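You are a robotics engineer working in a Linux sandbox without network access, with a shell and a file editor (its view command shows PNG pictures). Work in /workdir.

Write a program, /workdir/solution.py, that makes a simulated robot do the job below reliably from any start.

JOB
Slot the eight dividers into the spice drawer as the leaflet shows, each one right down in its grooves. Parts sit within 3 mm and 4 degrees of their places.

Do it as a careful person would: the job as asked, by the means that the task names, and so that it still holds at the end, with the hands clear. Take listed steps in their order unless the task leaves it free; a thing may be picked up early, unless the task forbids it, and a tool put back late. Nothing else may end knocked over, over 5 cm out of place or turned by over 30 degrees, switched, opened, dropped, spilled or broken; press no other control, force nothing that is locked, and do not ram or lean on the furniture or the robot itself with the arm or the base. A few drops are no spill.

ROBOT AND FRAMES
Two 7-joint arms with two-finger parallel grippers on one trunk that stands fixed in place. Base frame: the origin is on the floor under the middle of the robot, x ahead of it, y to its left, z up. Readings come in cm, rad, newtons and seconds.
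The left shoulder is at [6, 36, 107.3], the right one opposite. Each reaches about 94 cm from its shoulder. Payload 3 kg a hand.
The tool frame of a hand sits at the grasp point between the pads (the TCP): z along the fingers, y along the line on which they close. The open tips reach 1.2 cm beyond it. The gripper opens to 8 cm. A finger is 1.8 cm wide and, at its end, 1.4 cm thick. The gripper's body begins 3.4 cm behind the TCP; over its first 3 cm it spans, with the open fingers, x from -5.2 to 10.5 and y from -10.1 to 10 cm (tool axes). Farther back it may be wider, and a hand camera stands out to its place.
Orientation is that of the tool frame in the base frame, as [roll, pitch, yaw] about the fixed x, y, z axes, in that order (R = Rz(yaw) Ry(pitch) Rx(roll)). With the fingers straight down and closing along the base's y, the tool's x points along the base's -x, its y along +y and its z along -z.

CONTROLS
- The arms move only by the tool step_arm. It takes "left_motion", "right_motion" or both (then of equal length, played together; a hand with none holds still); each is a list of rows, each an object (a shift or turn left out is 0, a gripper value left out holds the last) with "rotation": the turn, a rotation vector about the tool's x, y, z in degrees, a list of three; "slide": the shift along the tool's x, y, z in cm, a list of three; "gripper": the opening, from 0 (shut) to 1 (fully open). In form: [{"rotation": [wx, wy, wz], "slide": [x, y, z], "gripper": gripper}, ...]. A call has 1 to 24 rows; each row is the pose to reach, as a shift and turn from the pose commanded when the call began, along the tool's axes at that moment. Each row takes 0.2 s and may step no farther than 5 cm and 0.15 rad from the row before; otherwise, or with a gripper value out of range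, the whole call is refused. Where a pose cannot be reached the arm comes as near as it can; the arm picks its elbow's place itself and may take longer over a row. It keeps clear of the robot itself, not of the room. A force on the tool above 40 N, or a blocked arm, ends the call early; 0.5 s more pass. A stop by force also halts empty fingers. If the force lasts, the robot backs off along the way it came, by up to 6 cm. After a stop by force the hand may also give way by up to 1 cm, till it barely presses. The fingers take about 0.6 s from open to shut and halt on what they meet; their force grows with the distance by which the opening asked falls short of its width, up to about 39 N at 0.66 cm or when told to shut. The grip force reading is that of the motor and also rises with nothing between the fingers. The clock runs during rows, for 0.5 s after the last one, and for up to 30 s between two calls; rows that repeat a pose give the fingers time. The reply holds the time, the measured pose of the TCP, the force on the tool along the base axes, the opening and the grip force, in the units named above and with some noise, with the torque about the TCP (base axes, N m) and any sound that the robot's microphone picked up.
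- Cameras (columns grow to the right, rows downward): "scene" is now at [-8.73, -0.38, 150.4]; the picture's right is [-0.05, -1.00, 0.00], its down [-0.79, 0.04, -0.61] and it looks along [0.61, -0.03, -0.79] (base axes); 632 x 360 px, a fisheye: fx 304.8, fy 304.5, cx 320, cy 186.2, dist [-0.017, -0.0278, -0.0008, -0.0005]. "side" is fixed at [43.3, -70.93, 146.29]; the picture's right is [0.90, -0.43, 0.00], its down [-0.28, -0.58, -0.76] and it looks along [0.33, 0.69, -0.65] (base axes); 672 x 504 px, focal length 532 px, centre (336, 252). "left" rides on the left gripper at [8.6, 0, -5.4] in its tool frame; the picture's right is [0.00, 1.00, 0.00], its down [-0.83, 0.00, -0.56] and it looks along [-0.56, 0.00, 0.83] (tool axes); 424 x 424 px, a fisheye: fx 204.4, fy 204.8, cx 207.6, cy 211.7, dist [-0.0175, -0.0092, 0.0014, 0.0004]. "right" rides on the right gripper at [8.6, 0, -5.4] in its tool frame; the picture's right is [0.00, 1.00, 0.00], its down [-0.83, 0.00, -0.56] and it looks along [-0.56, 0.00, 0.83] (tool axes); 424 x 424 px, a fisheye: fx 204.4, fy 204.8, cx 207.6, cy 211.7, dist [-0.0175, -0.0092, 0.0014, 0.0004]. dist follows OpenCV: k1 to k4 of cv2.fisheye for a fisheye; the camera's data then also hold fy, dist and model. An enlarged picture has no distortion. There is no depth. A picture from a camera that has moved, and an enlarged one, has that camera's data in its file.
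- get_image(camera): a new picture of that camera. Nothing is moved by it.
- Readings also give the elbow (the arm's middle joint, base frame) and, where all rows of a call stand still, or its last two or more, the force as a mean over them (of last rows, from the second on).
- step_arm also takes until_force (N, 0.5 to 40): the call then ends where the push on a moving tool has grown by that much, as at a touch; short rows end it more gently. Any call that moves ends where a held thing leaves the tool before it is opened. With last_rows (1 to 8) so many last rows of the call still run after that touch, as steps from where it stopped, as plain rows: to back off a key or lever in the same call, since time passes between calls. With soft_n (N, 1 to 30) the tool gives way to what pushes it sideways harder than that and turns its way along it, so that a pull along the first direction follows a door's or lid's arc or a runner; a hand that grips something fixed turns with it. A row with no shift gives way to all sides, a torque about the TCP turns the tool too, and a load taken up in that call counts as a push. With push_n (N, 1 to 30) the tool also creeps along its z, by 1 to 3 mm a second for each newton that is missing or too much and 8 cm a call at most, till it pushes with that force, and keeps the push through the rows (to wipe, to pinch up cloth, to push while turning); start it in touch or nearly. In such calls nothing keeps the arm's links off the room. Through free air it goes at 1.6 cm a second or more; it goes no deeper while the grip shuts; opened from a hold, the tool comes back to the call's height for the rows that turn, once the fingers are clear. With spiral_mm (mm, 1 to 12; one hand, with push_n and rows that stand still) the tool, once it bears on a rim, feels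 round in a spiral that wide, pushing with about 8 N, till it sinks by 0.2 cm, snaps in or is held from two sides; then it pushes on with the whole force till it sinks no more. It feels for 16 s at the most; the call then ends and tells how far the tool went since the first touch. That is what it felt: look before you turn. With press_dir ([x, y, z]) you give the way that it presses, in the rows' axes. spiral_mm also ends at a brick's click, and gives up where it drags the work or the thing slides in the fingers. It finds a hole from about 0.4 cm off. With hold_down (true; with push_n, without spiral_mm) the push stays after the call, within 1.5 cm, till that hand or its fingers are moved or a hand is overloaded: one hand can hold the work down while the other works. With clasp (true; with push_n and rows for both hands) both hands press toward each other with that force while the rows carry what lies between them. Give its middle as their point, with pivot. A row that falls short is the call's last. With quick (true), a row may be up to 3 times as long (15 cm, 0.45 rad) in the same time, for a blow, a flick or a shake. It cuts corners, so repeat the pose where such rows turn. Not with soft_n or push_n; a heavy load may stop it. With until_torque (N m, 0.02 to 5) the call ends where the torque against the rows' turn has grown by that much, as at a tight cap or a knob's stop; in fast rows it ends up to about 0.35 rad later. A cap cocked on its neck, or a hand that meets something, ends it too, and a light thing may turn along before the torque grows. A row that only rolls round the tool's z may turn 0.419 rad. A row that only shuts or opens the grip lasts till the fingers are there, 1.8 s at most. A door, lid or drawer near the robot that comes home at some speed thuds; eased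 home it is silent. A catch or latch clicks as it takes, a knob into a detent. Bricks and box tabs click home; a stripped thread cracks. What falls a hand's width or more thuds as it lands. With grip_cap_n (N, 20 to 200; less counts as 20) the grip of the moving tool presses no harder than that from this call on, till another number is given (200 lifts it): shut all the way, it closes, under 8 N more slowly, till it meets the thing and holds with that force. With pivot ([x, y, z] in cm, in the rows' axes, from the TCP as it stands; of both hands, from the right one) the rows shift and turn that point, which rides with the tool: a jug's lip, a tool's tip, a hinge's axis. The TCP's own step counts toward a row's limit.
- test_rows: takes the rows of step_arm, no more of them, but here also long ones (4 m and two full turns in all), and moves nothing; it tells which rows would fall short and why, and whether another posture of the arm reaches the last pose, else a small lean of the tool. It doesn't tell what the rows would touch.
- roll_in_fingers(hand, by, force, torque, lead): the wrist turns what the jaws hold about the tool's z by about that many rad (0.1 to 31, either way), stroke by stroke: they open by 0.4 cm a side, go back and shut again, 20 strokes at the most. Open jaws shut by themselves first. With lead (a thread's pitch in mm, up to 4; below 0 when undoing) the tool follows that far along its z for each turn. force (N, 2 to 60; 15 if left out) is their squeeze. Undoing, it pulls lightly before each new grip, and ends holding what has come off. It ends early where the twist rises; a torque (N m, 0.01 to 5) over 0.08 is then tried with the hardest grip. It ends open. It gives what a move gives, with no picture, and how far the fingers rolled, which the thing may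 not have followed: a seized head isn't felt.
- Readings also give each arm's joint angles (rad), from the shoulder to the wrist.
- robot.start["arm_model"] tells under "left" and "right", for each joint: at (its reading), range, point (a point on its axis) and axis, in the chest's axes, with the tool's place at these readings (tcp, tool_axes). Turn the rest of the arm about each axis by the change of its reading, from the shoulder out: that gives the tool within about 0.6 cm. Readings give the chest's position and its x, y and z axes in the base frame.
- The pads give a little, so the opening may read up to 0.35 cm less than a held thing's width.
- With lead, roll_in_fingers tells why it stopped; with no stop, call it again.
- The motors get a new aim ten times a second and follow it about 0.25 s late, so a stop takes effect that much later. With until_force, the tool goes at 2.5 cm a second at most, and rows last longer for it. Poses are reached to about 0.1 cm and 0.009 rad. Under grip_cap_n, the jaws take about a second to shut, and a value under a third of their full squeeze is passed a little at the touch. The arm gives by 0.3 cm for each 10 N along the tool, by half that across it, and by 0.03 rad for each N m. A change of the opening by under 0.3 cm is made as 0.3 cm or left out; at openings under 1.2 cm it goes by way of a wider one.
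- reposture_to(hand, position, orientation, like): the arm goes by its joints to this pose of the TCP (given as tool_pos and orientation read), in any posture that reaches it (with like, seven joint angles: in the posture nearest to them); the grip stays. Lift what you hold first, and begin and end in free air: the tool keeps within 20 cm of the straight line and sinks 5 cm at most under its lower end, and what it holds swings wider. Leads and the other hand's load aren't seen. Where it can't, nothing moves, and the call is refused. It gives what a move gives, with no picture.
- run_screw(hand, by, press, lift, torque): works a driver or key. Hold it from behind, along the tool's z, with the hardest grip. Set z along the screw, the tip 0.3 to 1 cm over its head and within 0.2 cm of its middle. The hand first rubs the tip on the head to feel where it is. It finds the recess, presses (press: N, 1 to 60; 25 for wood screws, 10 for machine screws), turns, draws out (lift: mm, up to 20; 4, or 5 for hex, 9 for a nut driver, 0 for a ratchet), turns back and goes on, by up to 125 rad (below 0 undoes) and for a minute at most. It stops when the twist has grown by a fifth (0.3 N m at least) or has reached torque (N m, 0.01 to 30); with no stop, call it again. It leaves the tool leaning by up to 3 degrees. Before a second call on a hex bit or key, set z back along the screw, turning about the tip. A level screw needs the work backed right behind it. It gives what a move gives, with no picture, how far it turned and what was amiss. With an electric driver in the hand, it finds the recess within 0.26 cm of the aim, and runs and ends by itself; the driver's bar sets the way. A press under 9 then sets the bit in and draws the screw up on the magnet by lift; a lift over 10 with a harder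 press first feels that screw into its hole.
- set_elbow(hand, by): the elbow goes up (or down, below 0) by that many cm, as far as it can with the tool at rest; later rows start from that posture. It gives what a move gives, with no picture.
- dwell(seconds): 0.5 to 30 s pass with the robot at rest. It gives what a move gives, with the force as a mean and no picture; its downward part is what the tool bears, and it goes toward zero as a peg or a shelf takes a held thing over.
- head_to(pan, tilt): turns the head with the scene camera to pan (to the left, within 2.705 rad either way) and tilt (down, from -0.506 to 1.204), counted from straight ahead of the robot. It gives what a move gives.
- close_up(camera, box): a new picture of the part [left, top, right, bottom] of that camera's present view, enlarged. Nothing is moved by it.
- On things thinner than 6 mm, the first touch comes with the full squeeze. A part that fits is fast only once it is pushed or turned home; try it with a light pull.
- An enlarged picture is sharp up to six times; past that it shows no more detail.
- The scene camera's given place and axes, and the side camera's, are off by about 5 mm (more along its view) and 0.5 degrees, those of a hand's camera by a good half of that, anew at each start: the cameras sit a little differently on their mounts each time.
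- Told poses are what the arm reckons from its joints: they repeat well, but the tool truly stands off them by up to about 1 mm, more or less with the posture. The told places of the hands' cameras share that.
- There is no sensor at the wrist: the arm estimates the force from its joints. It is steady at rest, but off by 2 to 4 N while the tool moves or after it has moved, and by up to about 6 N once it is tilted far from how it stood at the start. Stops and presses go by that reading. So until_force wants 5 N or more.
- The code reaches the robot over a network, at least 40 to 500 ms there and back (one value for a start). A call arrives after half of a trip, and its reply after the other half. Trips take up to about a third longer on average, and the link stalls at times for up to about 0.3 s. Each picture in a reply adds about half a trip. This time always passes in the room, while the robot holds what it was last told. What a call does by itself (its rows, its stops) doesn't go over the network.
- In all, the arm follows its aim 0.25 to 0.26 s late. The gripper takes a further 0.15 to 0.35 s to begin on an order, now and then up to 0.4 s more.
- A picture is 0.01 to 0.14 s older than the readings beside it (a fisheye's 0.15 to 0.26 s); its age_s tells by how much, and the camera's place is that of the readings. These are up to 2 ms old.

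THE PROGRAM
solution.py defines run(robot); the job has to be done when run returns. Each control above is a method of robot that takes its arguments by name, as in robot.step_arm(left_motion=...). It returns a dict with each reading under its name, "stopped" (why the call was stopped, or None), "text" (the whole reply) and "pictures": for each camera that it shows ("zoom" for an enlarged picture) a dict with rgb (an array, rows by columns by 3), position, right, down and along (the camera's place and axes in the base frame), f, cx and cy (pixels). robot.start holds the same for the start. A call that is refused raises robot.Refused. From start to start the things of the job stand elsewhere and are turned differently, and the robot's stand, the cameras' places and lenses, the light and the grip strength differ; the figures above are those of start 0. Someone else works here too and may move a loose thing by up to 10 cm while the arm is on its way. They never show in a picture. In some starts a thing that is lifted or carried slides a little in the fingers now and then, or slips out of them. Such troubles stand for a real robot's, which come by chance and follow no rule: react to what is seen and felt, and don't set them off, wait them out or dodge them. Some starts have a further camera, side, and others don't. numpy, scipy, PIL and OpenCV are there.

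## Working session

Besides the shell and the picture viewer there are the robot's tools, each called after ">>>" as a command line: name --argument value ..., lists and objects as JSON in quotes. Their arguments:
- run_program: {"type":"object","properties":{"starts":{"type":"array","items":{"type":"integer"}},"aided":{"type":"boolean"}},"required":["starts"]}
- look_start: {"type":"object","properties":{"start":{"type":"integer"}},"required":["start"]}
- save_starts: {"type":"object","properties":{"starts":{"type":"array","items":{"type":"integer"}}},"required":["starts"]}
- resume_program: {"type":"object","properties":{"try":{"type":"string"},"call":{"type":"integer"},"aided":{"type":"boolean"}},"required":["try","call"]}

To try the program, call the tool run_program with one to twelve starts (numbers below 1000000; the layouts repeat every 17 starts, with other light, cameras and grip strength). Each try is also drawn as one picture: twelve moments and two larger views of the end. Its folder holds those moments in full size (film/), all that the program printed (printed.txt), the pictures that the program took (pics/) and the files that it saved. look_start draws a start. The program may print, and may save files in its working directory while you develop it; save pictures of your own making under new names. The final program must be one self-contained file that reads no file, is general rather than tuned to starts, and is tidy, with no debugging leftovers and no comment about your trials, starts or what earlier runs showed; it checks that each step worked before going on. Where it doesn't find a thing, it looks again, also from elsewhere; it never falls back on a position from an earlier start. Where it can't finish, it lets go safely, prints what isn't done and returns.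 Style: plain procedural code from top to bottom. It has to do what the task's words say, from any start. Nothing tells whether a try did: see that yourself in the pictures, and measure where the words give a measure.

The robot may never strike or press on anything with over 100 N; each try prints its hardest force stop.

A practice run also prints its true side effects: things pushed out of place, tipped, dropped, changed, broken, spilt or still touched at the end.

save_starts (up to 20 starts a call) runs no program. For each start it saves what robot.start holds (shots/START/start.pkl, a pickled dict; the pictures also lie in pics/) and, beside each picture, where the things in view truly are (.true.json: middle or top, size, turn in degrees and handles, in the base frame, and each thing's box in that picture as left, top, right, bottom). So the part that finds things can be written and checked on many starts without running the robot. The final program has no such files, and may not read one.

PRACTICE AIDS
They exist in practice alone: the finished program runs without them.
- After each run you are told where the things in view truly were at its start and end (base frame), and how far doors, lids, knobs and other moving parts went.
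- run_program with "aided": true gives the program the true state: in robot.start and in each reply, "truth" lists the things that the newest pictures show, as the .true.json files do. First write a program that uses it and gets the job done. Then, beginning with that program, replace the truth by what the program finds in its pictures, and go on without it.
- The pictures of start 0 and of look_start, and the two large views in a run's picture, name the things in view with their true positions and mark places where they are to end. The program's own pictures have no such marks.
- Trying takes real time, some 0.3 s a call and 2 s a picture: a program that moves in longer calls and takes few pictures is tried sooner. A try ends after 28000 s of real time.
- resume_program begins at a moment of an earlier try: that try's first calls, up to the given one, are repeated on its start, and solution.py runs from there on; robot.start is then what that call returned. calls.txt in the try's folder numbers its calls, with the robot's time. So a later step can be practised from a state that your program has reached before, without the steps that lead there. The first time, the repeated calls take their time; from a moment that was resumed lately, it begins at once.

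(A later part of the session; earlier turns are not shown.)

View /workdir/view/a.png

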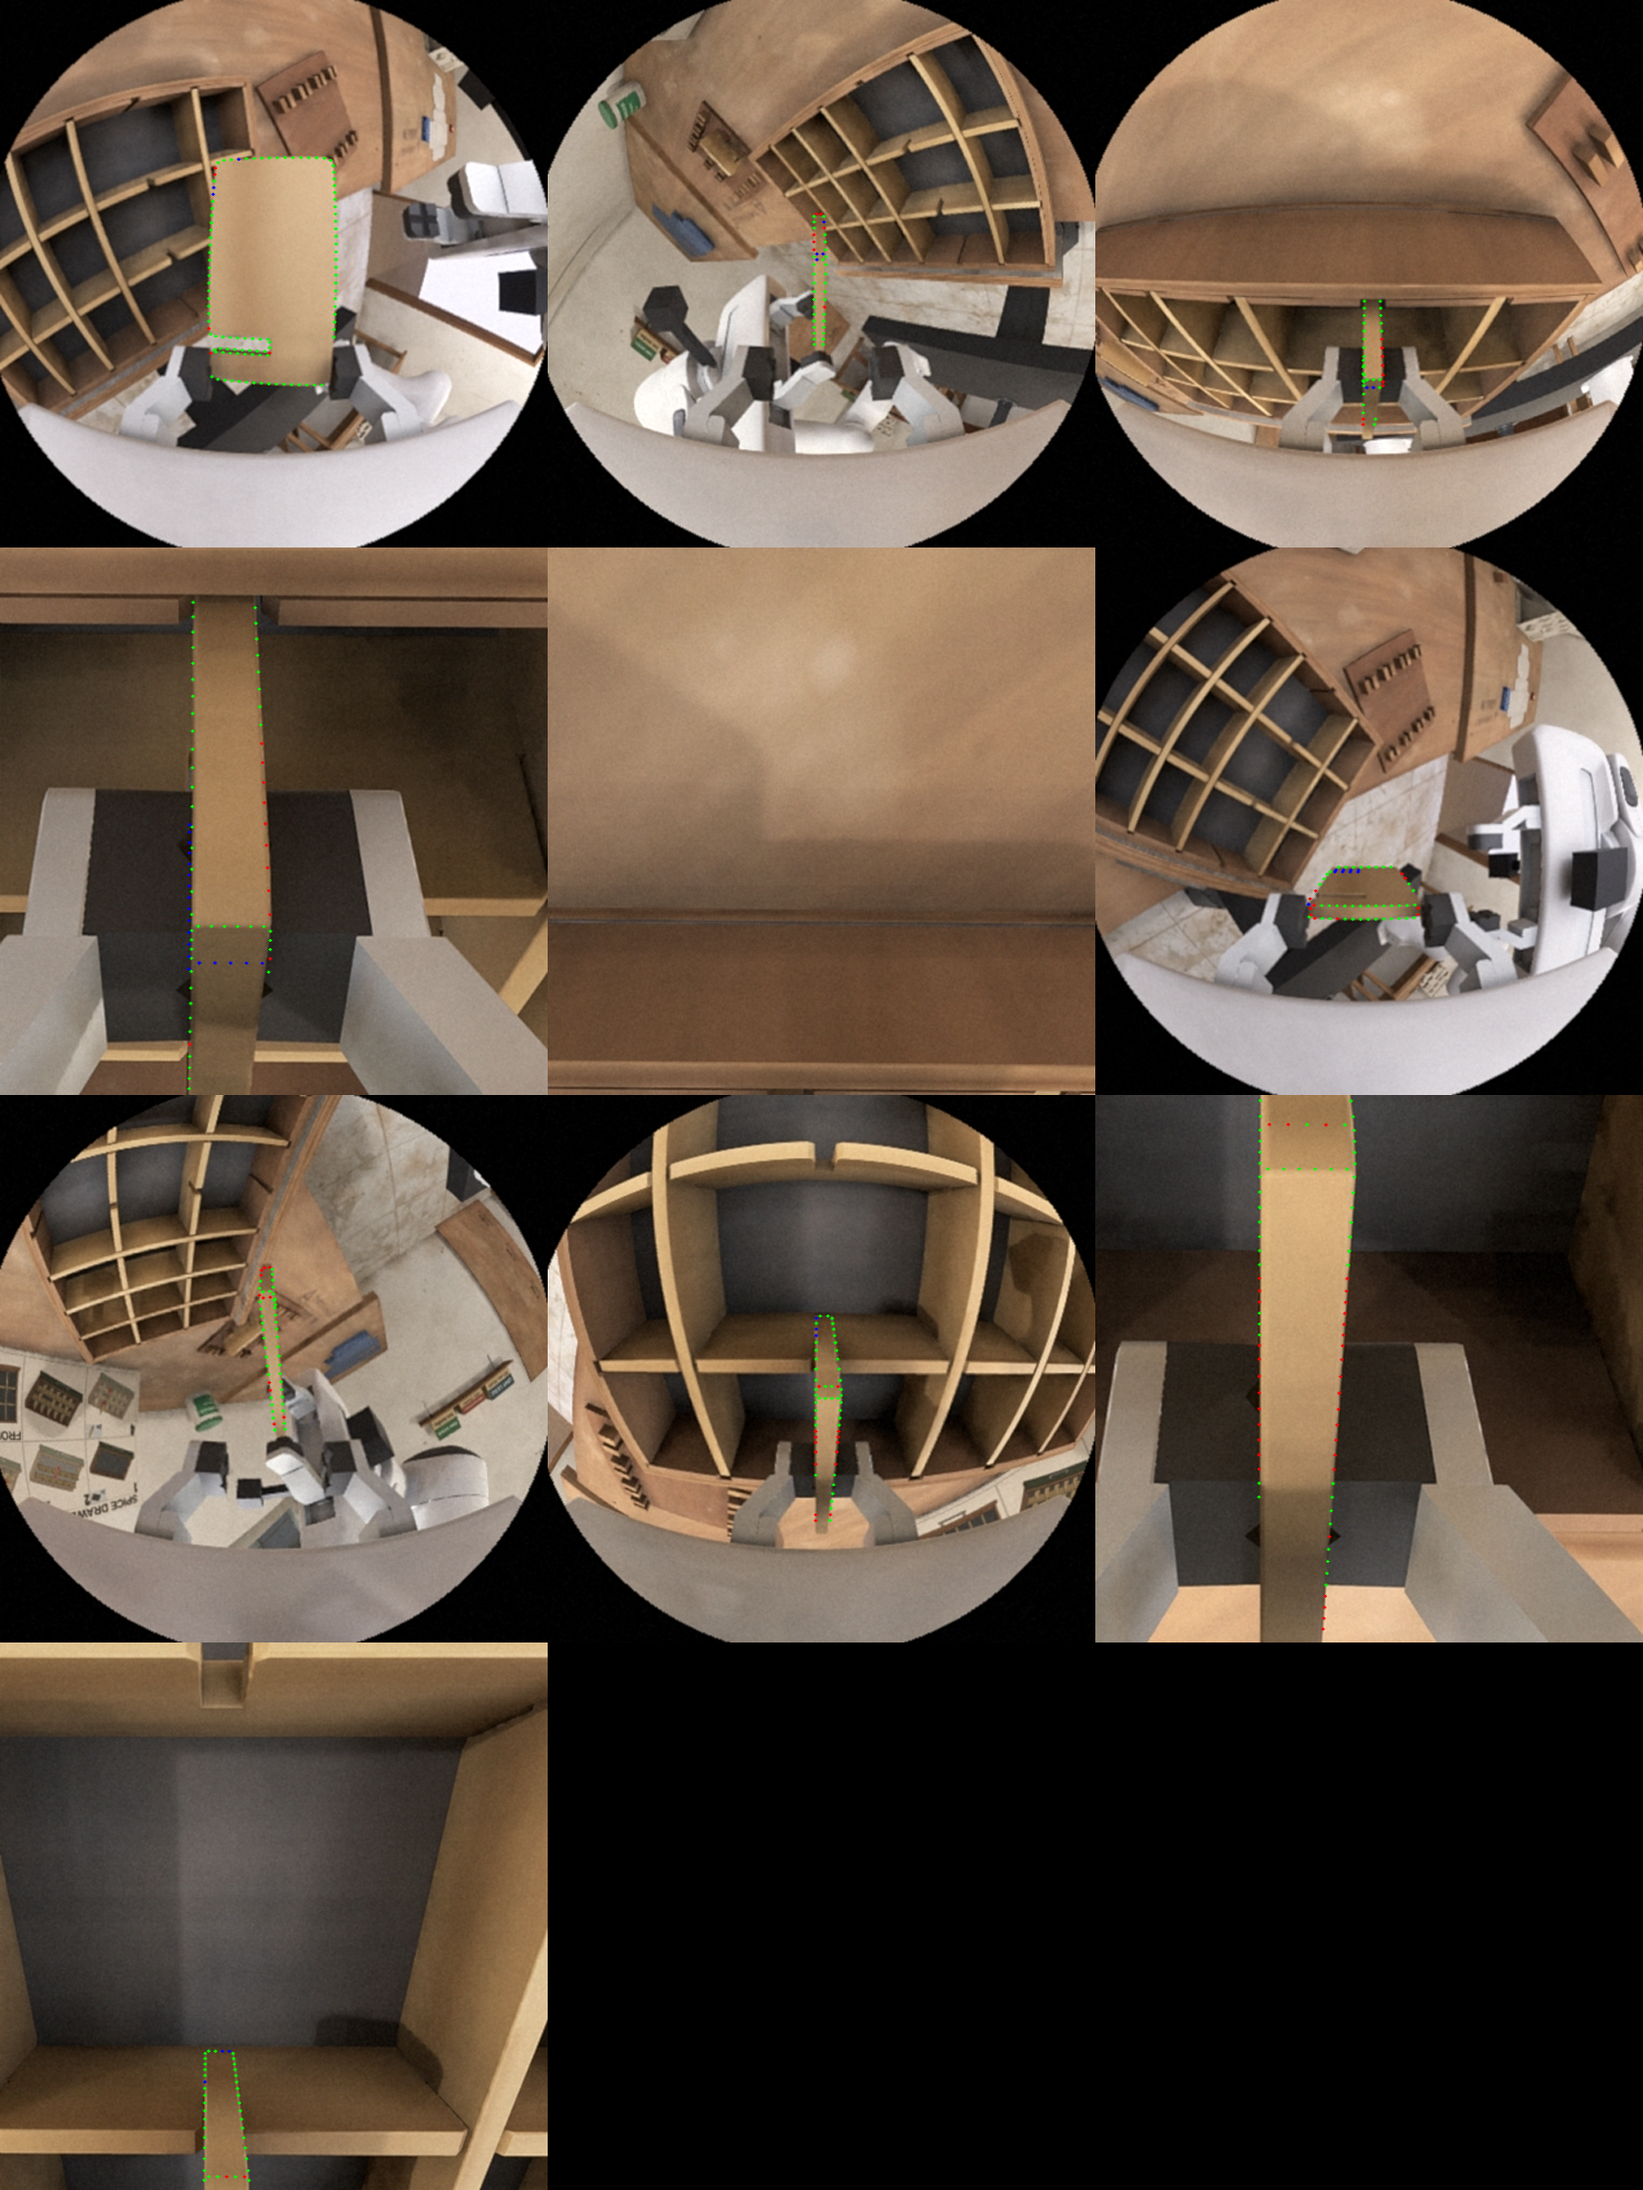

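```bash
cd /workdir; awk '/=====.*short/{f=1} f' runs/019_start0/log.txt | grep -v "flips\|tried" | grep -B9 "^down" | cut -c1-220 | head -80
```

```text
held short 0.65 [ 0.05 -0.01 -0.02 -0.01  0.58 -0.02] in drawer (5.62 6.80 11.44 | -89.77 0.64 0.01)
  move right (77.11 -6.03 84.55 | 143.84 -11.35 0.01) err [ 0.09  0.06 -0.07 -0.1  -0.49  0.19] [1.2, 0.5, -0.4] [-0.11, -0.04, 0.06] 0.58 39.0 None 
  move right (77.11 -6.03 84.55 | 143.84 -11.35 0.01) err [ 0.07 -0.01  0.08 -0.1  -0.49  0.19] [1.5, 0.3, -0.6] [-0.12, 0.0, 0.09] 0.58 38.8 None 
  move right (77.11 -6.03 84.55 | 143.84 -11.35 0.01) err [-0.08  0.01  0.01  0.44  0.21  0.29] [0.2, 1.9, -1.0] [-0.09, -0.21, -0.06] 0.58 39.1 None 
  move right (77.10 -6.03 82.45 | 143.84 -11.35 0.01) err [ 0.06 -0.01 -0.05  0.08  0.21 -0.5 ] [-0.3, 1.9, -0.2] [-0.25, -0.06, 0.06] 0.58 38.9 None 
locate drawer (72.62 4.03 74.02 | -126.45 -0.04 -0.09) 0.69 [-0.01  0.04  0.02 -0.17 -0.07 -0.1 ]
held short 0.63 [ 0.03 -0.02 -0.09  0.11  1.42 -0.47] in drawer (5.59 6.92 9.35 | -89.94 0.81 0.00)
  move right (77.12 -6.05 78.60 | 144.08 -12.04 -0.10) err [-0.42 -0.01 -2.15 -0.55  0.82 -0.09] [0.8, 0.9, 0.8] [-0.25, -0.2, 0.05] 0.58 38.9 stopped in row 8 (right hand): the force on the tool changed by as much as wa
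  move right (77.15 -6.07 80.49 | 144.13 -11.57 0.21) err [-0.06  0.   -0.28  0.04 -0.    0.2 ] [-2.5, -0.2, 6.2] [-0.27, -0.18, 0.03] 0.58 38.8 None 
down (5.59 6.93 7.66 | -90.00 0.47 0.29)
--
held short 0.59 [ 0.14  0.04 -0.1  -0.03  1.65  0.14] in drawer (5.61 6.74 9.24 | -90.24 0.97 0.16)
  move right (77.27 -6.11 78.67 | 143.78 -12.54 -0.08) err [-0.58  0.04 -2.09 -0.07  0.59  0.47] [0.7, -0.2, 0.0] [0.1, -0.09, -0.05] 0.58 38.9 stopped in row 8 (right hand): the force on the tool changed by as much as w
  move right (77.16 -6.08 80.54 | 143.50 -12.20 0.02) err [-0.06 -0.04 -0.28 -0.04 -0.1  -0.2 ] [-5.1, -0.4, 5.6] [0.04, -0.01, -0.11] 0.58 39.0 None 
  move right (77.27 -6.11 78.67 | 143.78 -12.54 -0.08) err [-0.56 -0.01 -2.1   0.01  0.59  0.47] [0.8, -0.3, 0.6] [0.01, -0.11, -0.05] 0.58 39.2 stopped in row 3 (right hand): the force on the tool changed by as much as 
  move right (77.20 -6.05 80.54 | 143.50 -12.20 -0.02) err [-0.06  0.01 -0.28  0.08 -0.   -0.2 ] [-1.5, 1.0, 5.1] [0.02, -0.1, -0.03] 0.58 39.3 None 
  move right (77.27 -6.11 78.67 | 143.78 -12.54 -0.08) err [-0.56 -0.   -2.1   0.29  0.79  0.28] [-0.3, -0.2, 0.8] [-0.03, -0.23, -0.07] 0.58 38.7 stopped in row 3 (right hand): the force on the tool changed by as much a
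  move right (77.20 -6.06 80.54 | 143.62 -12.09 -0.21) err [-0.06 -0.02 -0.29 -0.34 -0.7  -0.1 ] [-1.5, 0.7, 5.0] [0.06, -0.17, -0.02] 0.58 38.7 None 
  move right (77.27 -6.11 78.67 | 143.78 -12.54 -0.08) err [-0.56 -0.01 -2.1  -0.43  0.09  0.28] [0.7, 0.3, 0.2] [-0.05, -0.19, 0.01] 0.58 38.8 stopped in row 3 (right hand): the force on the tool changed by as much as w
  move right (77.21 -6.05 80.54 | 143.62 -12.49 0.21) err [-0.06  0.   -0.29  0.2  -0.    0.  ] [-2.6, -1.0, 5.7] [-0.03, -0.12, 0.0] 0.58 38.7 None 
down (5.58 6.81 7.67 | -90.13 0.05 0.16)
--
held short 0.62 [-0.06 -0.03 -0.07  0.06  1.33 -0.26] in drawer (5.57 6.86 9.32 | -89.82 0.74 0.26)
  move right (75.72 -9.28 78.76 | 131.58 -13.00 -0.06) err [-0.49 -0.02 -2.07  0.13  0.19 -0.5 ] [1.5, 0.5, 0.4] [-0.11, -0.03, 0.02] 0.58 38.7 stopped in row 8 (right hand): the force on the tool changed by as much as w
  move right (75.72 -9.26 80.58 | 131.87 -12.89 -0.21) err [-0.05 -0.01 -0.26 -0.02 -0.4  -0.1 ] [-0.1, 0.0, 5.1] [-0.05, 0.11, 0.02] 0.58 39.5 None 
  move right (75.72 -9.28 78.76 | 131.58 -13.00 -0.06) err [-0.48 -0.02 -2.03  0.11 -0.31 -0.6 ] [1.6, 0.7, 0.4] [-0.16, -0.04, 0.03] 0.58 39.0 stopped in row 3 (right hand): the force on the tool changed by as much as w
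  move right (75.72 -9.26 80.54 | 131.93 -13.18 -0.21) err [-0.06 -0.02 -0.27  0.1  -0.4   0.  ] [0.0, 1.9, 4.9] [-0.13, 0.03, 0.02] 0.58 39.1 None 
  move right (75.72 -9.28 78.76 | 131.58 -13.00 -0.06) err [-0.46 -0.03 -1.97  0.4  -0.31 -0.21] [2.4, 0.9, -1.0] [-0.2, 0.05, 0.03] 0.54 40.0 stopped in row 4 (right hand): the force on the tool changed by as much as wa
  move right (75.73 -9.26 80.48 | 131.70 -13.18 -0.32) err [-0.06 -0.02 -0.29 -0.35  0.1   0.19] [0.3, 0.4, 4.5] [0.06, 0.25, 0.0] 0.54 39.2 None 
  move right (75.72 -9.28 78.76 | 131.58 -13.00 -0.06) err [-0.46 -0.04 -1.98 -0.17  0.19 -0.01] [2.0, 0.7, -0.8] [-0.06, 0.03, 0.06] 0.54 39.2 stopped in row 4 (right hand): the force on the tool changed by as much as w
  move right (75.74 -9.26 80.49 | 131.59 -12.89 0.03) err [-0.06  0.   -0.25  0.17 -0.3  -0.19] [0.5, 0.2, 3.9] [0.05, 0.17, 0.09] 0.54 38.9 None 
down (5.57 6.89 7.50 | -89.88 -0.06 -0.03)
--
held short 0.58 [-0.01  0.01 -0.05  0.01 -0.46  0.02] in drawer (5.58 6.93 9.33 | -90.06 -0.19 0.27)
  move right (74.00 -7.31 78.46 | -48.44 1.81 0.07) err [ 0.02  0.01 -2.82  0.47  0.33  0.11] [0.5, 1.7, 0.6] [-0.26, -0.1, 0.2] 0.61 39.2 stopped in row 6 (right hand): the force on the tool changed by as much as was as
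  move right (74.05 -7.36 80.98 | -48.51 2.01 -0.21) err [ 0.01  0.01 -0.29 -0.2   0.2   0.1 ] [-0.9, 0.3, 6.0] [-0.24, -0.05, 0.12] 0.61 39.0 None 
  move right (74.00 -7.31 78.46 | -48.44 1.81 0.07) err [ 0.04  0.03 -2.8   0.46  0.63  0.41] [0.6, 1.0, -0.2] [-0.18, 0.01, 0.02] 0.61 39.3 stopped in row 3 (right hand): the force on the tool changed by as much as was 
  move right (74.05 -7.33 80.96 | -48.68 2.18 -0.21) err [-0.01 -0.01 -0.29  0.01  0.2  -0.3 ] [-1.1, -1.2, 6.0] [-0.2, 0.02, -0.07] 0.61 39.4 None 
  move right (74.00 -7.31 78.46 | -48.44 1.81 0.07) err [ 0.02  0.01 -2.79  0.48  0.63 -0.19] [0.9, 0.6, 0.1] [-0.15, -0.06, -0.04] 0.61 39.4 stopped in row 4 (right hand): the force on the tool changed by as much as was
  move right (74.05 -7.36 80.95 | -48.33 2.18 -0.21) err [ 0.01 -0.   -0.29 -0.72 -0.1   0.1 ] [-0.9, 0.0, 5.9] [-0.03, 0.0, -0.1] 0.61 39.5 None 
  move right (74.00 -7.31 78.46 | -48.44 1.81 0.07) err [ 0.02  0.02 -2.78 -0.05  0.53  0.11] [0.7, 0.9, 0.2] [-0.08, -0.08, -0.04] 0.61 39.2 stopped in row 3 (right hand): the force on the tool changed by as much as was
  move right (74.05 -7.35 80.94 | -48.51 2.12 0.09) err [-0.    0.02 -0.29 -0.21  0.3   0.3 ] [-0.4, -0.2, 5.0] [-0.03, -0.05, -0.06] 0.61 39.2 None 
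down (5.57 6.99 8.27 | -90.24 -0.48 -0.14)
--
held short 0.57 [-0.01  0.01 -0.08 -0.   -0.62  0.25] in drawer (5.62 6.93 9.35 | -89.84 -0.35 0.40)
  move right (74.02 -7.29 78.42 | -48.37 1.25 0.08) err [-0.01 -0.02 -2.82  0.7   0.82 -0.26] [0.7, 1.5, -1.7] [-0.22, -0.07, 0.07] 0.61 38.6 stopped in row 6 (right hand): the force on the tool changed by as much as was
  move right (74.05 -7.36 80.94 | -48.22 1.72 -0.32) err [-0.    0.01 -0.29 -0.73 -0.2   0.3 ] [-0.7, 0.7, 3.3] [-0.16, -0.03, -0.15] 0.61 38.8 None 
  move right (74.02 -7.29 78.42 | -48.37 1.25 0.08) err [ 0.   -0.01 -2.81  0.2   0.42 -0.16] [0.5, 2.0, -0.6] [-0.26, -0.04, -0.02] 0.61 38.7 stopped in row 4 (right hand): the force on the tool changed by as much as wa
  move right (74.05 -7.34 80.93 | -48.28 1.49 -0.03) err [-0.02  0.   -0.28 -0.22  0.2   0.2 ] [-0.5, 0.9, 4.7] [-0.16, 0.03, -0.11] 0.61 38.5 None 
  move right (74.02 -7.29 78.42 | -48.37 1.25 0.08) err [-0.01 -0.02 -2.79  0.2   0.42 -0.16] [0.5, 1.5, -0.2] [-0.2, -0.02, 0.0] 0.61 38.6 stopped in row 4 (right hand): the force on the tool changed by as much as was a
  move right (74.05 -7.35 80.91 | -48.28 1.49 -0.03) err [-0.03  0.01 -0.29 -0.22  0.4   0.2 ] [0.1, 0.6, 4.5] [-0.09, 0.05, -0.04] 0.61 39.0 None 
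  move right (74.02 -7.29 78.42 | -48.37 1.25 0.08) err [-0.01 -0.01 -2.78  0.2   0.42 -0.16] [0.2, 1.1, -0.2] [-0.12, -0.13, 0.06] 0.61 39.2 stopped in row 4 (right hand): the force on the tool changed by as much as was
  move right (74.06 -7.35 80.90 | -48.28 1.49 -0.03) err [-0.02  0.   -0.29 -0.22  0.4   0.2 ] [-0.9, 0.2, 4.9] [-0.04, -0.05, -0.01] 0.61 38.8 None 
down (5.61 7.01 8.27 | -90.02 -0.47 -0.01)
--
held short 0.58 [ 0.03 -0.    0.01  0.   -0.23  0.01] in drawer (5.62 6.96 9.30 | -89.92 -0.47 -0.03)
  move right (74.07 -7.32 78.47 | -48.36 -0.70 0.06) err [-0.03 -0.03 -2.8  -0.36  1.02 -0.14] [0.4, 0.5, -1.4] [-0.04, -0.11, 0.03] 0.61 38.8 stopped in row 7 (right hand): the force on the tool changed by as much as wa
  move right (74.04 -7.33 80.97 | -48.28 -0.11 0.26) err [-0.01  0.04 -0.31  0.52 -0.5   0.4 ] [-1.1, -0.4, 3.9] [0.09, -0.09, -0.03] 0.61 39.0 None 
  move right (74.07 -7.32 78.47 | -48.36 -0.70 0.06) err [-0.04  0.   -2.8   0.14  0.72  0.26] [1.0, 0.6, -1.6] [-0.1, -0.04, 0.05] 0.61 39.0 stopped in row 3 (right hand): the force on the tool changed by as much as was
  move right (74.07 -7.32 80.97 | -48.51 -0.29 -0.02) err [-0.    0.01 -0.29 -0.2   0.2   0.3 ] [-0.7, -0.2, 3.7] [-0.05, 0.03, -0.02] 0.61 39.0 None 
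  move right (74.07 -7.32 78.47 | -48.36 -0.70 0.06) err [-0.04  0.01 -2.79 -0.06  1.02  0.56] [0.8, 0.2, -1.6] [-0.2, -0.17, 0.09] 0.61 39.2 stopped in row 3 (right hand): the force on the tool changed by as much as was
  move right (74.08 -7.32 80.96 | -48.68 -0.11 0.09) err [ 0.01 -0.01 -0.31 -0.2  -0.9  -0.3 ] [-0.7, -0.3, 3.5] [-0.17, 0.14, -0.11] 0.61 39.1 None 
  move right (74.07 -7.32 78.47 | -48.36 -0.70 0.06) err [-0.04  0.   -2.81 -0.06 -0.08  0.26] [1.5, -0.2, -2.2] [-0.05, 0.03, -0.07] 0.61 38.8 stopped in row 3 (right hand): the force on the tool changed by as much as w
  move right (74.07 -7.32 80.98 | -48.51 -0.74 0.09) err [-0.01  0.01 -0.28 -0.2   0.2   0.  ] [-0.7, -0.9, 3.6] [0.0, 0.08, -0.15] 0.61 39.4 None 
down (5.60 6.92 8.29 | -90.15 -0.07 -0.15)
--
  move right (75.62 -9.00 85.18 | 131.55 0.03 0.14) err [ 0.01  0.02 -0.    0.09  0.24 -0.47] [0.2, 0.2, -2.0] [-0.18, -0.14, 0.07] 0.61 38.8 None 
  move right (75.62 -9.00 84.48 | 131.55 0.03 0.14) err [ 0.03  0.02 -0.    0.09  0.24 -0.47] [0.9, -0.1, -1.8] [-0.08, -0.09, 0.13] 0.61 39.4 None 
locate drawer (73.46 1.63 74.09 | -138.56 -0.06 -0.24) 0.82 [ 0.    0.02  0.09 -0.42 -0.11 -0.03]
held short 0.67 [-0.02 -0.02  0.04  0.04 -0.08 -0.3 ] in drawer (5.59 6.94 11.54 | -89.89 0.08 0.06)
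  move right (75.58 -9.01 82.34 | 131.70 0.09 0.03) err [ 0.03 -0.03 -0.01 -0.4   0.24  0.9 ] [-2.1, -2.4, -0.5] [-0.17, -0.11, -0.06] 0.61 38.8 None 
locate drawer (73.47 1.63 74.09 | -138.59 -0.03 -0.33) 0.85 [-0.01  0.01  0.09 -0.57 -0.05 -0.05]
held short 0.62 [ 0.01 -0.02 -0.13  0.01  3.04 -0.1 ] in drawer (5.53 6.90 9.29 | -90.54 1.97 0.27)
  move right (75.55 -9.00 78.48 | 131.73 -1.74 -0.02) err [ 0.04 -0.04 -0.38  0.53  0.63  0.24] [0.5, 0.3, -0.1] [-0.17, -0.17, 0.0] 0.61 39.3 stopped in row 12 (right hand): the force on the tool changed by as much as w
  move right (75.61 -9.01 78.56 | 131.59 -1.38 -0.32) err [-0.01  0.01 -0.3  -0.11 -0.2  -0.5 ] [1.5, -1.1, 4.2] [-0.24, -0.18, 0.04] 0.61 38.9 None 
down (5.58 6.94 5.87 | -89.86 0.25 -0.24)
--
held short 0.59 [-0.04  0.05  0.11 -0.01 -0.65  0.53] in drawer (5.60 -6.91 11.57 | 90.68 -0.40 -0.20)
  move left (62.94 5.19 84.61 | -48.21 0.63 -0.07) err [ 0.02  0.   -0.02 -0.28 -0.1   0.51] [-0.6, -0.6, -1.9] [0.12, -0.07, 0.11] 0.58 39.7 None 
  move left (62.94 5.19 84.61 | -48.21 0.63 -0.07) err [ 0.01  0.03 -0.01  0.45  0.5  -0.39] [-0.7, -0.9, -3.2] [0.1, -0.17, 0.12] 0.58 38.5 None 
```

```bash
cd /workdir; python3 dev/drops.py 019 018 | cut -c1-330
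```

```text
== 018_start0
   cross | !of the fingers L0.93 [74.6, -36.3, 77.4 y26.0 t0] S59.47 W258,66 c0.94 S0.07
   short | D(75.75 4.79 L0.11 [111.2, 0.0, 87.3 y-98.0 t0] | !was not found L0.64 [74.9, 7.6, 78.4 y-92.0 t90] S13.02 W14,0 W108,4 | !cannot take it L0.62 S13.01 W12,0 W100,1 | !cannot take it L0.55 | !was not found L0.56 | !was not found L0.54 | !was not found L0.62 S13.04 W14,0 W100,1 | !cannot take it L0.61 S13.58 W4,0 W44,0 
== 018_start11
   cross | D(57.87 -0.50 L0.79 [63.7, -3.1, 80.2 y7.0 t90] S10.93 W436,416 c0.74 m0.65 S0.06
   cross | D(58.99 -15.05 L0.87 [65.2, -17.7, 76.5 y8.0 t9] S11.19 W18,12 c0.84 S0.02
   short | D(71.01 1.62 L0.62 [69.8, 4.2, 78.5 y-97.0 t93] S12.82 W20,0 W100,3 | !cannot take it L0.61 S12.8 W20,0 W98,3 | !cannot take it L0.54 | !was not found L0.64 S12.89 W20,0 W110,3 | !cannot take it L0.59 | !was not found L0.61 S12.82 W22,0 W98,3 | !cannot take it L0.66 S13.94 W20,0 W114,3 | !cannot take it L0.66 S12.88 W
== 018_start12
   cross | D(66.14 3.95 L0.86 [71.7, -1.9, 80.2 y-10.0 t90] S30.17 W196,162 c0.8 m0.83 S0.06
   cross | D(66.27 -1.41 L0.45 [75.1, -8.4, 75.9 y4.0 t43] | !was not found L0.34 | !was not found L0.34 | !was not found L0.39 | !was not found L0.42 | !was not found L0.44 | !was not found L0.33 | !was not found L0.47 | !was not found | Stopped: the fallen cross divi
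== 018_start2
   long | D(67.51 19.92 L0.84 [66.9, 21.4, 80.6 y-62.0 t89] S19.49 W360,124 c0.85 m0.76 S0.17
   long | D(59.27 12.95 L0.83 [57.5, 11.4, 77.9 y-81.0 t91] S6.78 W124,62 c0.86 m0.72 S0.09
   cross | D(79.58 -26.80 L0.93 [84.7, -29.1, 76.8 y12.0 t90] S38.74 W0,0 W0,0 | !cannot take it L0.85 S38.79 W0,0 W0,0 | !cannot take it L0.93 S38.74 W0,0 W0,0 | !cannot take it L0.91 S38.76 W0,0 W0,0 | !cannot take it L0.9 S38.76 W0,0 W0,0 | !cannot take it L0.95 S38.75 W0,0 W0,0 | !cannot take it L0.94 S38.74 W0,0 W0,0 | !can
== 018_start3
   long | D(69.11 25.59 L0.9 [72.3, 29.8, 74.3 y-14.0 t90] S46.11 W0,0 W0,0 | !cannot take it L0.89 S46.04 W0,0 W0,0 | !cannot take it L0.81 S46.07 W0,0 W0,0 | !cannot take it L0.91 S46.09 W0,0 W0,0 | !cannot take it L0.9 S46.08 W0,0 W0,0 | !cannot take it L0.94 S46.09 W0,0 W0,0 | !cannot take it L0.92 S46.07 W0,0 W0,0 | !cannot
== 018_start5
   short | D(77.01 31.06 L0.83 [76.9, 34.7, 77.2 y15.0 t75] S36.6 W48,18 c0.86 m0.75 | !it was sent | !it was sent | !it was sent | !it was sent | !it was sent | !it was sent | !it was sent | !it was sent | Stopped: the right hand did no
== 018_start6
   short | D(79.21 0.49 L0.39 [81.2, 6.7, 78.7 y-115.0 t100] | !was not found L0.42 | !was not found L0.41 | !was not found L0.35 | !was not found L0.45 | !was not found L0.27 | !was not found L0.31 | !was not found L0.42 | !was not found | Stopped: the fallen short divi
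== 018_start7
   cross | !it was sent L0.98 [78.3, -17.0, 74.3 y2.0 t90] S36.42 W0,0 W0,0 | !cannot take it L0.95 S36.44 W0,0 W0,0 | !cannot take it L0.98 S36.45 W0,0 W0,0 | !cannot take it L0.98 S36.42 W0,0 W0,0 | !cannot take it L0.92 S36.44 W0,0 W0,0 | !cannot take it L0.98 S36.44 W0,0 W0,0 | !cannot take it L0.98 S36.42 W0,0 W0,0 | !canno
== 018_start8
   long | D(65.45 17.00 L0.23 [65.2, 17.7, 79.0 y-61.0 t96] | !was not found L0.84 S19.02 W362,190 c0.86 m0.16 | !on the divider L0.26 [65.4, 17.9, 79.0 y-60.0 t97] | !was not found L0.2 | !was not found L0.88 S19.72 W374,193 c0.87 m0.56 S0.1
   long | D(71.23 10.52 L0.85 [71.5, 9.8, 80.1 y78.0 t10] S8.04 W342,199 c0.87 S0.1
   cross | D(68.74 -17.81 L0.68 [76.2, -25.2, 78.0 y11.0 t59] S49.97 W0,0 W0,0 | !cannot take it L0.69 S49.47 W0,0 W0,0 | !cannot take it L0.61 S48.65 W0,0 W0,0 | !cannot take it L0.19 | !was not found L0.76 S49.14 W0,0 W0,0 | !cannot take it L0.49 | !was not found L0.15 | !was not found L0.69 S49.97 W0,0 W0,0 | !cannot take it 
== 018_start9
   long | !of the fingers L0.84 [80.0, 50.8, 77.4 y-2.0 t0] S62.56 W256,79 c0.86 S0.04
   cross | !of the fingers L0.96 [78.2, -24.1, 77.4 y-8.0 t0] S23.01 W362,129 c0.95 | !of the fingers L0.9 [74.9, -23.7, 77.4 y-8.0 t0] S21.41 W334,140 c0.92 S0.03
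   short | D(75.17 4.69 L0.25 [111.1, 8.9, 87.3 y-102.0 t0] | !was not found L0.57 [75.2, 7.7, 78.6 y72.0 t81] | !was not found L0.58 | !was not found L0.55 | !was not found L0.63 S12.26 W14,7 c0.58 m0.71 S0.03
   short | D(76.04 30.11 L0.54 [67.7, 11.6, 77.3 y0.0 t0] | !was not found L0.68 S19.83 W0,0 W124,24 | !cannot take it L0.75 [76.2, 30.6, 76.5 y33.0 t0] S41.04 W84,39 c0.8 S0.18 | All eight dividers are down in
== 019_start0
   short | D(76.54 10.56 L1.47 [76.7, 16.3, 80.2 y-17.0 t91] W174,71 c0.88 m0.88 | !the drawer's floor | !the drawer's floor | !the drawer's floor L0.52 [70.9, -1.6, 79.5 y114.0 t90] W655,200 c0.54 m0.75 | !the drawer's floor | !the drawer's floor | !the drawer's floor L0.81 [69.8, -0.3, 81.2 y132.0 t29] W85,85 c0.85 S0.07
   short | D(80.67 28.46 L0.91 [78.1, 28.4, 76.5 y12.0 t0] W37,37 c0.9 S0.09 | All eight dividers are down in
== 019_start11
   cross | D(61.60 -17.47 L1.62 [67.6, -20.5, 74.3 y15.0 t90] W0,0 W62,62 R2.6 | !fallen cross divider L1.53 [67.8, -20.7, 74.3 y13.0 t90] W44,44 c0.8 m0.85 S0.07
   cross | D(68.36 -21.44 L1.05 [72.8, -25.3, 76.5 y17.0 t0] W100,100 c0.91 S0.05
   short | D(74.73 21.82 L0.79 [75.3, 22.0, 76.3 y2.0 t26] W15,15 | !it was sent L0.78 W15,15 | !it was sent L0.72 W15,15 | !it was sent L0.73 W14,14 | !it was sent L0.84 W14,14 | !it was sent L0.76 W14,14 | !it was sent L0.75 W14,14 c0.7 | !it was sent | !it was sent | !it was sent L0.67 [61.7, 4.8, 78.3 y4.0 t90] W120,120 c0.7
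== 019_start13
   long | D(63.60 16.65 L1.67 [65.9, 16.8, 79.5 y55.0 t97] W1160,200 c0.81 m0.77 S0.07
   long | D(70.93 17.61 L1.59 [69.9, 24.2, 78.6 y17.0 t112] W311,200 c0.86 m0.68 S0.05
   cross | D(67.12 -9.49 | !be made out | !be made out L0.87 [73.6, 2.1, 82.0 y-6.0 t18] W268,200 c0.92 S0.04
   cross | D(69.67 -19.50 L1.5 [76.6, -21.1, 74.3 y5.0 t90] W0,0 W4,4 R-1.6 | !fallen cross divider L1.58 W0,0 W2,2 R-1.7 | !fallen cross divider L1.54 W0,0 W4,4 R-1.6 | !fallen cross divider L1.59 W0,0 W0,0 | D(66.56 -8.34 L1.37 [74.4, -16.3, 74.5 y5.0 t85] W0,0 W0,0 L1.36 W0,0 W0,0 | !of the fingers L0.84 [78.7, -26.7, 77.4 y9
   cross L1.42 [74.5, -16.3, 74.3 y5.0 t90] W0,0 W0,0 R1.5 | !fallen cross divider L1.28 [74.5, -16.4, 74.3 y5.0 t90] W0,0 W0,0 R1.6 | !fallen cross divider L1.29 W0,0 W0,0 R1.7 | !fallen cross divider L1.27 W0,0 W0,0 R1.7 | !fallen cross divider L1.28 W0,0 W0,0 R1.7 | !fallen cross divider L1.25 W0,0 W0,0 R1.7 | !fallen cross d
== 019_start14
   long | D(59.61 5.21 L1.09 [60.4, 3.3, 80.0 y93.0 t9] W148,148 c0.87 S0.04
   long | D(72.67 29.05 L1.36 [74.2, 28.0, 74.8 y9.0 t104] W0,0 W0,0 R4.9 | !fallen long divider L1.46 W0,0 W0,0 R5.2 | !fallen long divider L1.49 W0,0 W0,0 R5.1 | !fallen long divider L1.42 W0,0 W0,0 R5.0 | !fallen long divider L1.49 W0,0 W0,0 R5.1 | !fallen long divider L1.46 W0,0 W0,0 R5.0 | !fallen long divider L1.48 W0,0 W0
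== 019_start2
   cross | D(76.13 -18.77 L1.45 [76.7, -13.1, 74.8 y17.0 t103] W0,0 W0,0 | D(74.32 -13.95 L1.11 [78.7, -13.0, 78.4 y70.0 t79] W168,168 c0.85 m0.78 S0.07
   cross L1.53 [76.7, -13.1, 74.8 y17.0 t103] W0,0 W0,0 | D(75.79 -13.61 L1.03 [79.3, -11.3, 75.2 y27.0 t102] W0,0 W0,0 L0.13 [76.7, -13.0, 74.8 y16.0 t103] L0.23 | D(71.54 -2.95 L1.24 [67.6, -0.3, 80.2 y117.0 t93] W326,200 c0.8 m0.84 S0.06
   cross L1.51 [79.2, -11.2, 75.2 y26.0 t102] W0,0 W170,170 R-0.4 | !fallen cross divider L1.55 W78,78 c0.83 | !it was sent L0.81 [76.7, -12.7, 74.7 y15.0 t102] W0,0 W22,22 R-3.4 | !fallen cross divider L1.0 W507,200 c0.25 W415,200 c0.21 | !do not agree L1.0 W874,200 c0.26 W875,200 c0.26 | !do not agree L1.0 W703,200 c0.2 W689,2
== 019_start3
   cross | D(65.21 -14.17 L0.49 [73.5, -21.3, 77.0 y-10.0 t37] W0,0 W0,0 | D(64.63 1.53 L1.73 [70.9, -3.1, 80.2 y-7.0 t90] W974,200 c0.89 m0.79 S0.07
   cross L0.6 [73.5, -21.3, 77.0 y-10.0 t37] W4,4 c0.66 | !on the divider L0.76 [73.6, -21.6, 77.0 y-15.0 t37] W243,200 c0.59 | !on the divider L0.67 [75.0, -25.4, 77.4 y-14.0 t8] W0,0 W0,0 | !it had been L0.44 [73.3, -23.2, 77.0 y-14.0 t37] L0.66 W5,5 c0.63 | !on the divider L0.6 [73.3, -23.1, 77.0 y-14.0 t37] W7,7 c0.7 | !on t
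   cross L0.72 [73.4, -22.8, 77.0 y-15.0 t37] W0,0 W68,68 R-0.5 | !fallen cross divider L0.65 W24,24 c0.68 | !on the divider L0.7 [73.2, -23.4, 76.9 y-14.0 t43] W1371,200 c0.48 | !it was sent L0.74 W1396,200 c0.51 | !on the divider L0.83 [73.3, -23.7, 76.9 y-13.0 t43] W1067,200 c0.46 | !on the divider L0.6 [73.4, -23.8, 77.4 y-1
== 019_start5
   short | D(77.01 30.93 L0.51 [77.6, 33.5, 77.0 y15.0 t35] W0,0 W0,0 | !it should stand L0.33 [80.1, 32.4, 77.4 y15.0 t8] L0.06 L0.87 W0,0 W0,0 R6.6 | !fallen short divider L0.14 L0.32 L0.91 W2,2 c0.47 | !on the divider L0.69 [81.6, 29.8, 77.4 y17.0 t8] W0,0 W0,0 R4.5 | !fallen short divider L0.84 W0,0 W0,0 R4.7 | !fallen short
== 019_start6
   long | !the drawer's floor S0.06
   cross | D(71.75 -22.52 L0.68 [77.9, -27.2, 77.0 y9.0 t37] W0,0 W0,0 | D(67.19 12.37 L1.6 [72.0, 9.7, 80.2 y2.0 t90] W1231,200 c0.76 m0.83 S0.06
   cross L0.43 [77.9, -27.2, 77.0 y9.0 t37] L0.67 W0,0 W0,0 | D(71.94 -25.76 L0.48 [77.9, -27.2, 77.9 y9.0 t36] W0,0 W0,0 L0.12 L0.5 [69.0, 3.8, 77.3 y-89.0 t0] W0,0 | !not be taken L0.87 [77.9, -27.1, 77.0 y9.0 t36] W119,119 c0.68 | !on the divider L0.49 [77.9, -27.0, 77.4 y9.0 t12] W0,0 W0,0 L0.15 L0.84 [72.6, 15.1, 77.3 y1.0 
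== 019_start7
   long | D(73.60 37.75 L0.99 [77.7, 44.3, 77.0 y-2.0 t37] W20,20 c0.87 S0.03
   long | !it should stand L0.91 [80.0, 41.0, 77.4 y-2.0 t8] W87,87 c0.83 | !of the fingers L0.91 [79.8, 41.3, 77.4 y-2.0 t0] W94,94 c0.85 | D(72.57 12.51 L1.77 [71.5, 11.7, 78.0 y-65.0 t92] W160,160 c0.86 m0.65 S0.03
   cross | D(63.84 8.92 L1.61 [69.8, 6.8, 80.2 y12.0 t90] W1376,200 c0.76 m0.74 S0.06
   cross | D(67.62 -3.44 L1.71 [76.5, -16.4, 74.3 y-1.0 t90] W0,0 W12,12 R1.4 | !fallen cross divider L1.76 W18,18 c0.98 m0.74 S0.06
   cross | !of the fingers L0.99 [82.8, -26.2, 77.4 y4.0 t0] W62,62 c0.9 | D(71.48 8.86 L1.02 [82.6, 8.4, 82.4 y11.0 t1] W107,107 c0.93 S0.13
   cross | D(75.57 -9.70 L0.96 [81.3, -15.1, 76.5 y8.0 t0] W51,51 c0.84 S0.05
   short | !it should stand L0.9 [80.2, 46.0, 77.4 y-2.0 t8] W75,75 c0.88 | D(78.06 32.86 L1.37 [81.6, 32.3, 74.8 y-9.0 t100] W0,0 W0,0 | !of the fingers L0.9 [79.9, 36.8, 77.4 y-2.0 t0] W74,74 c0.87 | D(77.25 21.64 L1.41 [78.0, 23.5, 80.3 y0.0 t90] W394,83 c0.86 m0.75 S0.06
   short L1.49 [81.6, 32.3, 74.8 y-9.0 t100] W0,0 W0,0 R9.4 | !fallen short divider L1.52 W0,0 W0,0 R9.8 | !fallen short divider L1.5 W0,0 W0,0 R9.6 | !fallen short divider L1.51 W0,0 W0,0 R9.6 | !fallen short divider L1.57 W0,0 W0,0 R9.1 | !fallen short divider L1.51 W0,0 W0,0 R9.4 | !fallen short divider L1.57 W0,0 W0,0 R9.4 |
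== 019_start8
   cross | D(62.67 11.51 L0.85 [69.0, 7.2, 81.7 y2.0 t17] W272,200 c0.94 S0.07
   cross | D(69.70 -23.11 L1.49 [76.7, -30.3, 76.8 y11.0 t90] W0,0 W0,0 | !of the fingers L0.7 [76.3, -27.5, 77.4 y11.0 t0] W109,109 c0.92 | D(64.67 -1.71 L1.36 [70.3, -4.6, 80.2 y8.0 t90] W523,200 c0.8 m0.73 S0.08
   cross | D(62.55 -6.45 L1.01 [74.6, -17.9, 76.5 y6.0 t0] W89,89 c0.92 S0.13
   short | !of the fingers L0.75 [75.8, 45.4, 77.4 y3.0 t0] W90,90 c0.89 | D(75.42 31.80 L1.24 [76.2, 28.1, 74.3 y-2.0 t90] W0,0 W0,0 | D(74.37 1.74 L0.59 [74.9, 5.3, 79.5 y-1.0 t90] W206,200 c0.74 m0.71 | !in the fingers m0.7 S0.09
   short L1.19 [76.2, 28.1, 74.3 y-2.0 t90] W0,0 W52,16 R-0.3 | !fallen short divider L1.23 W0,0 W56,20 R-0.7 | !fallen short divider L1.27 W0,0 W56,20 R-0.6 | !fallen short divider L1.11 W0,0 W57,20 R-0.7 | !fallen short divider L1.29 W0,0 W56,20 R-0.6 | !fallen short divider L1.32 W0,0 W56,20 R-0.8 | !fallen short divider L1.1
```

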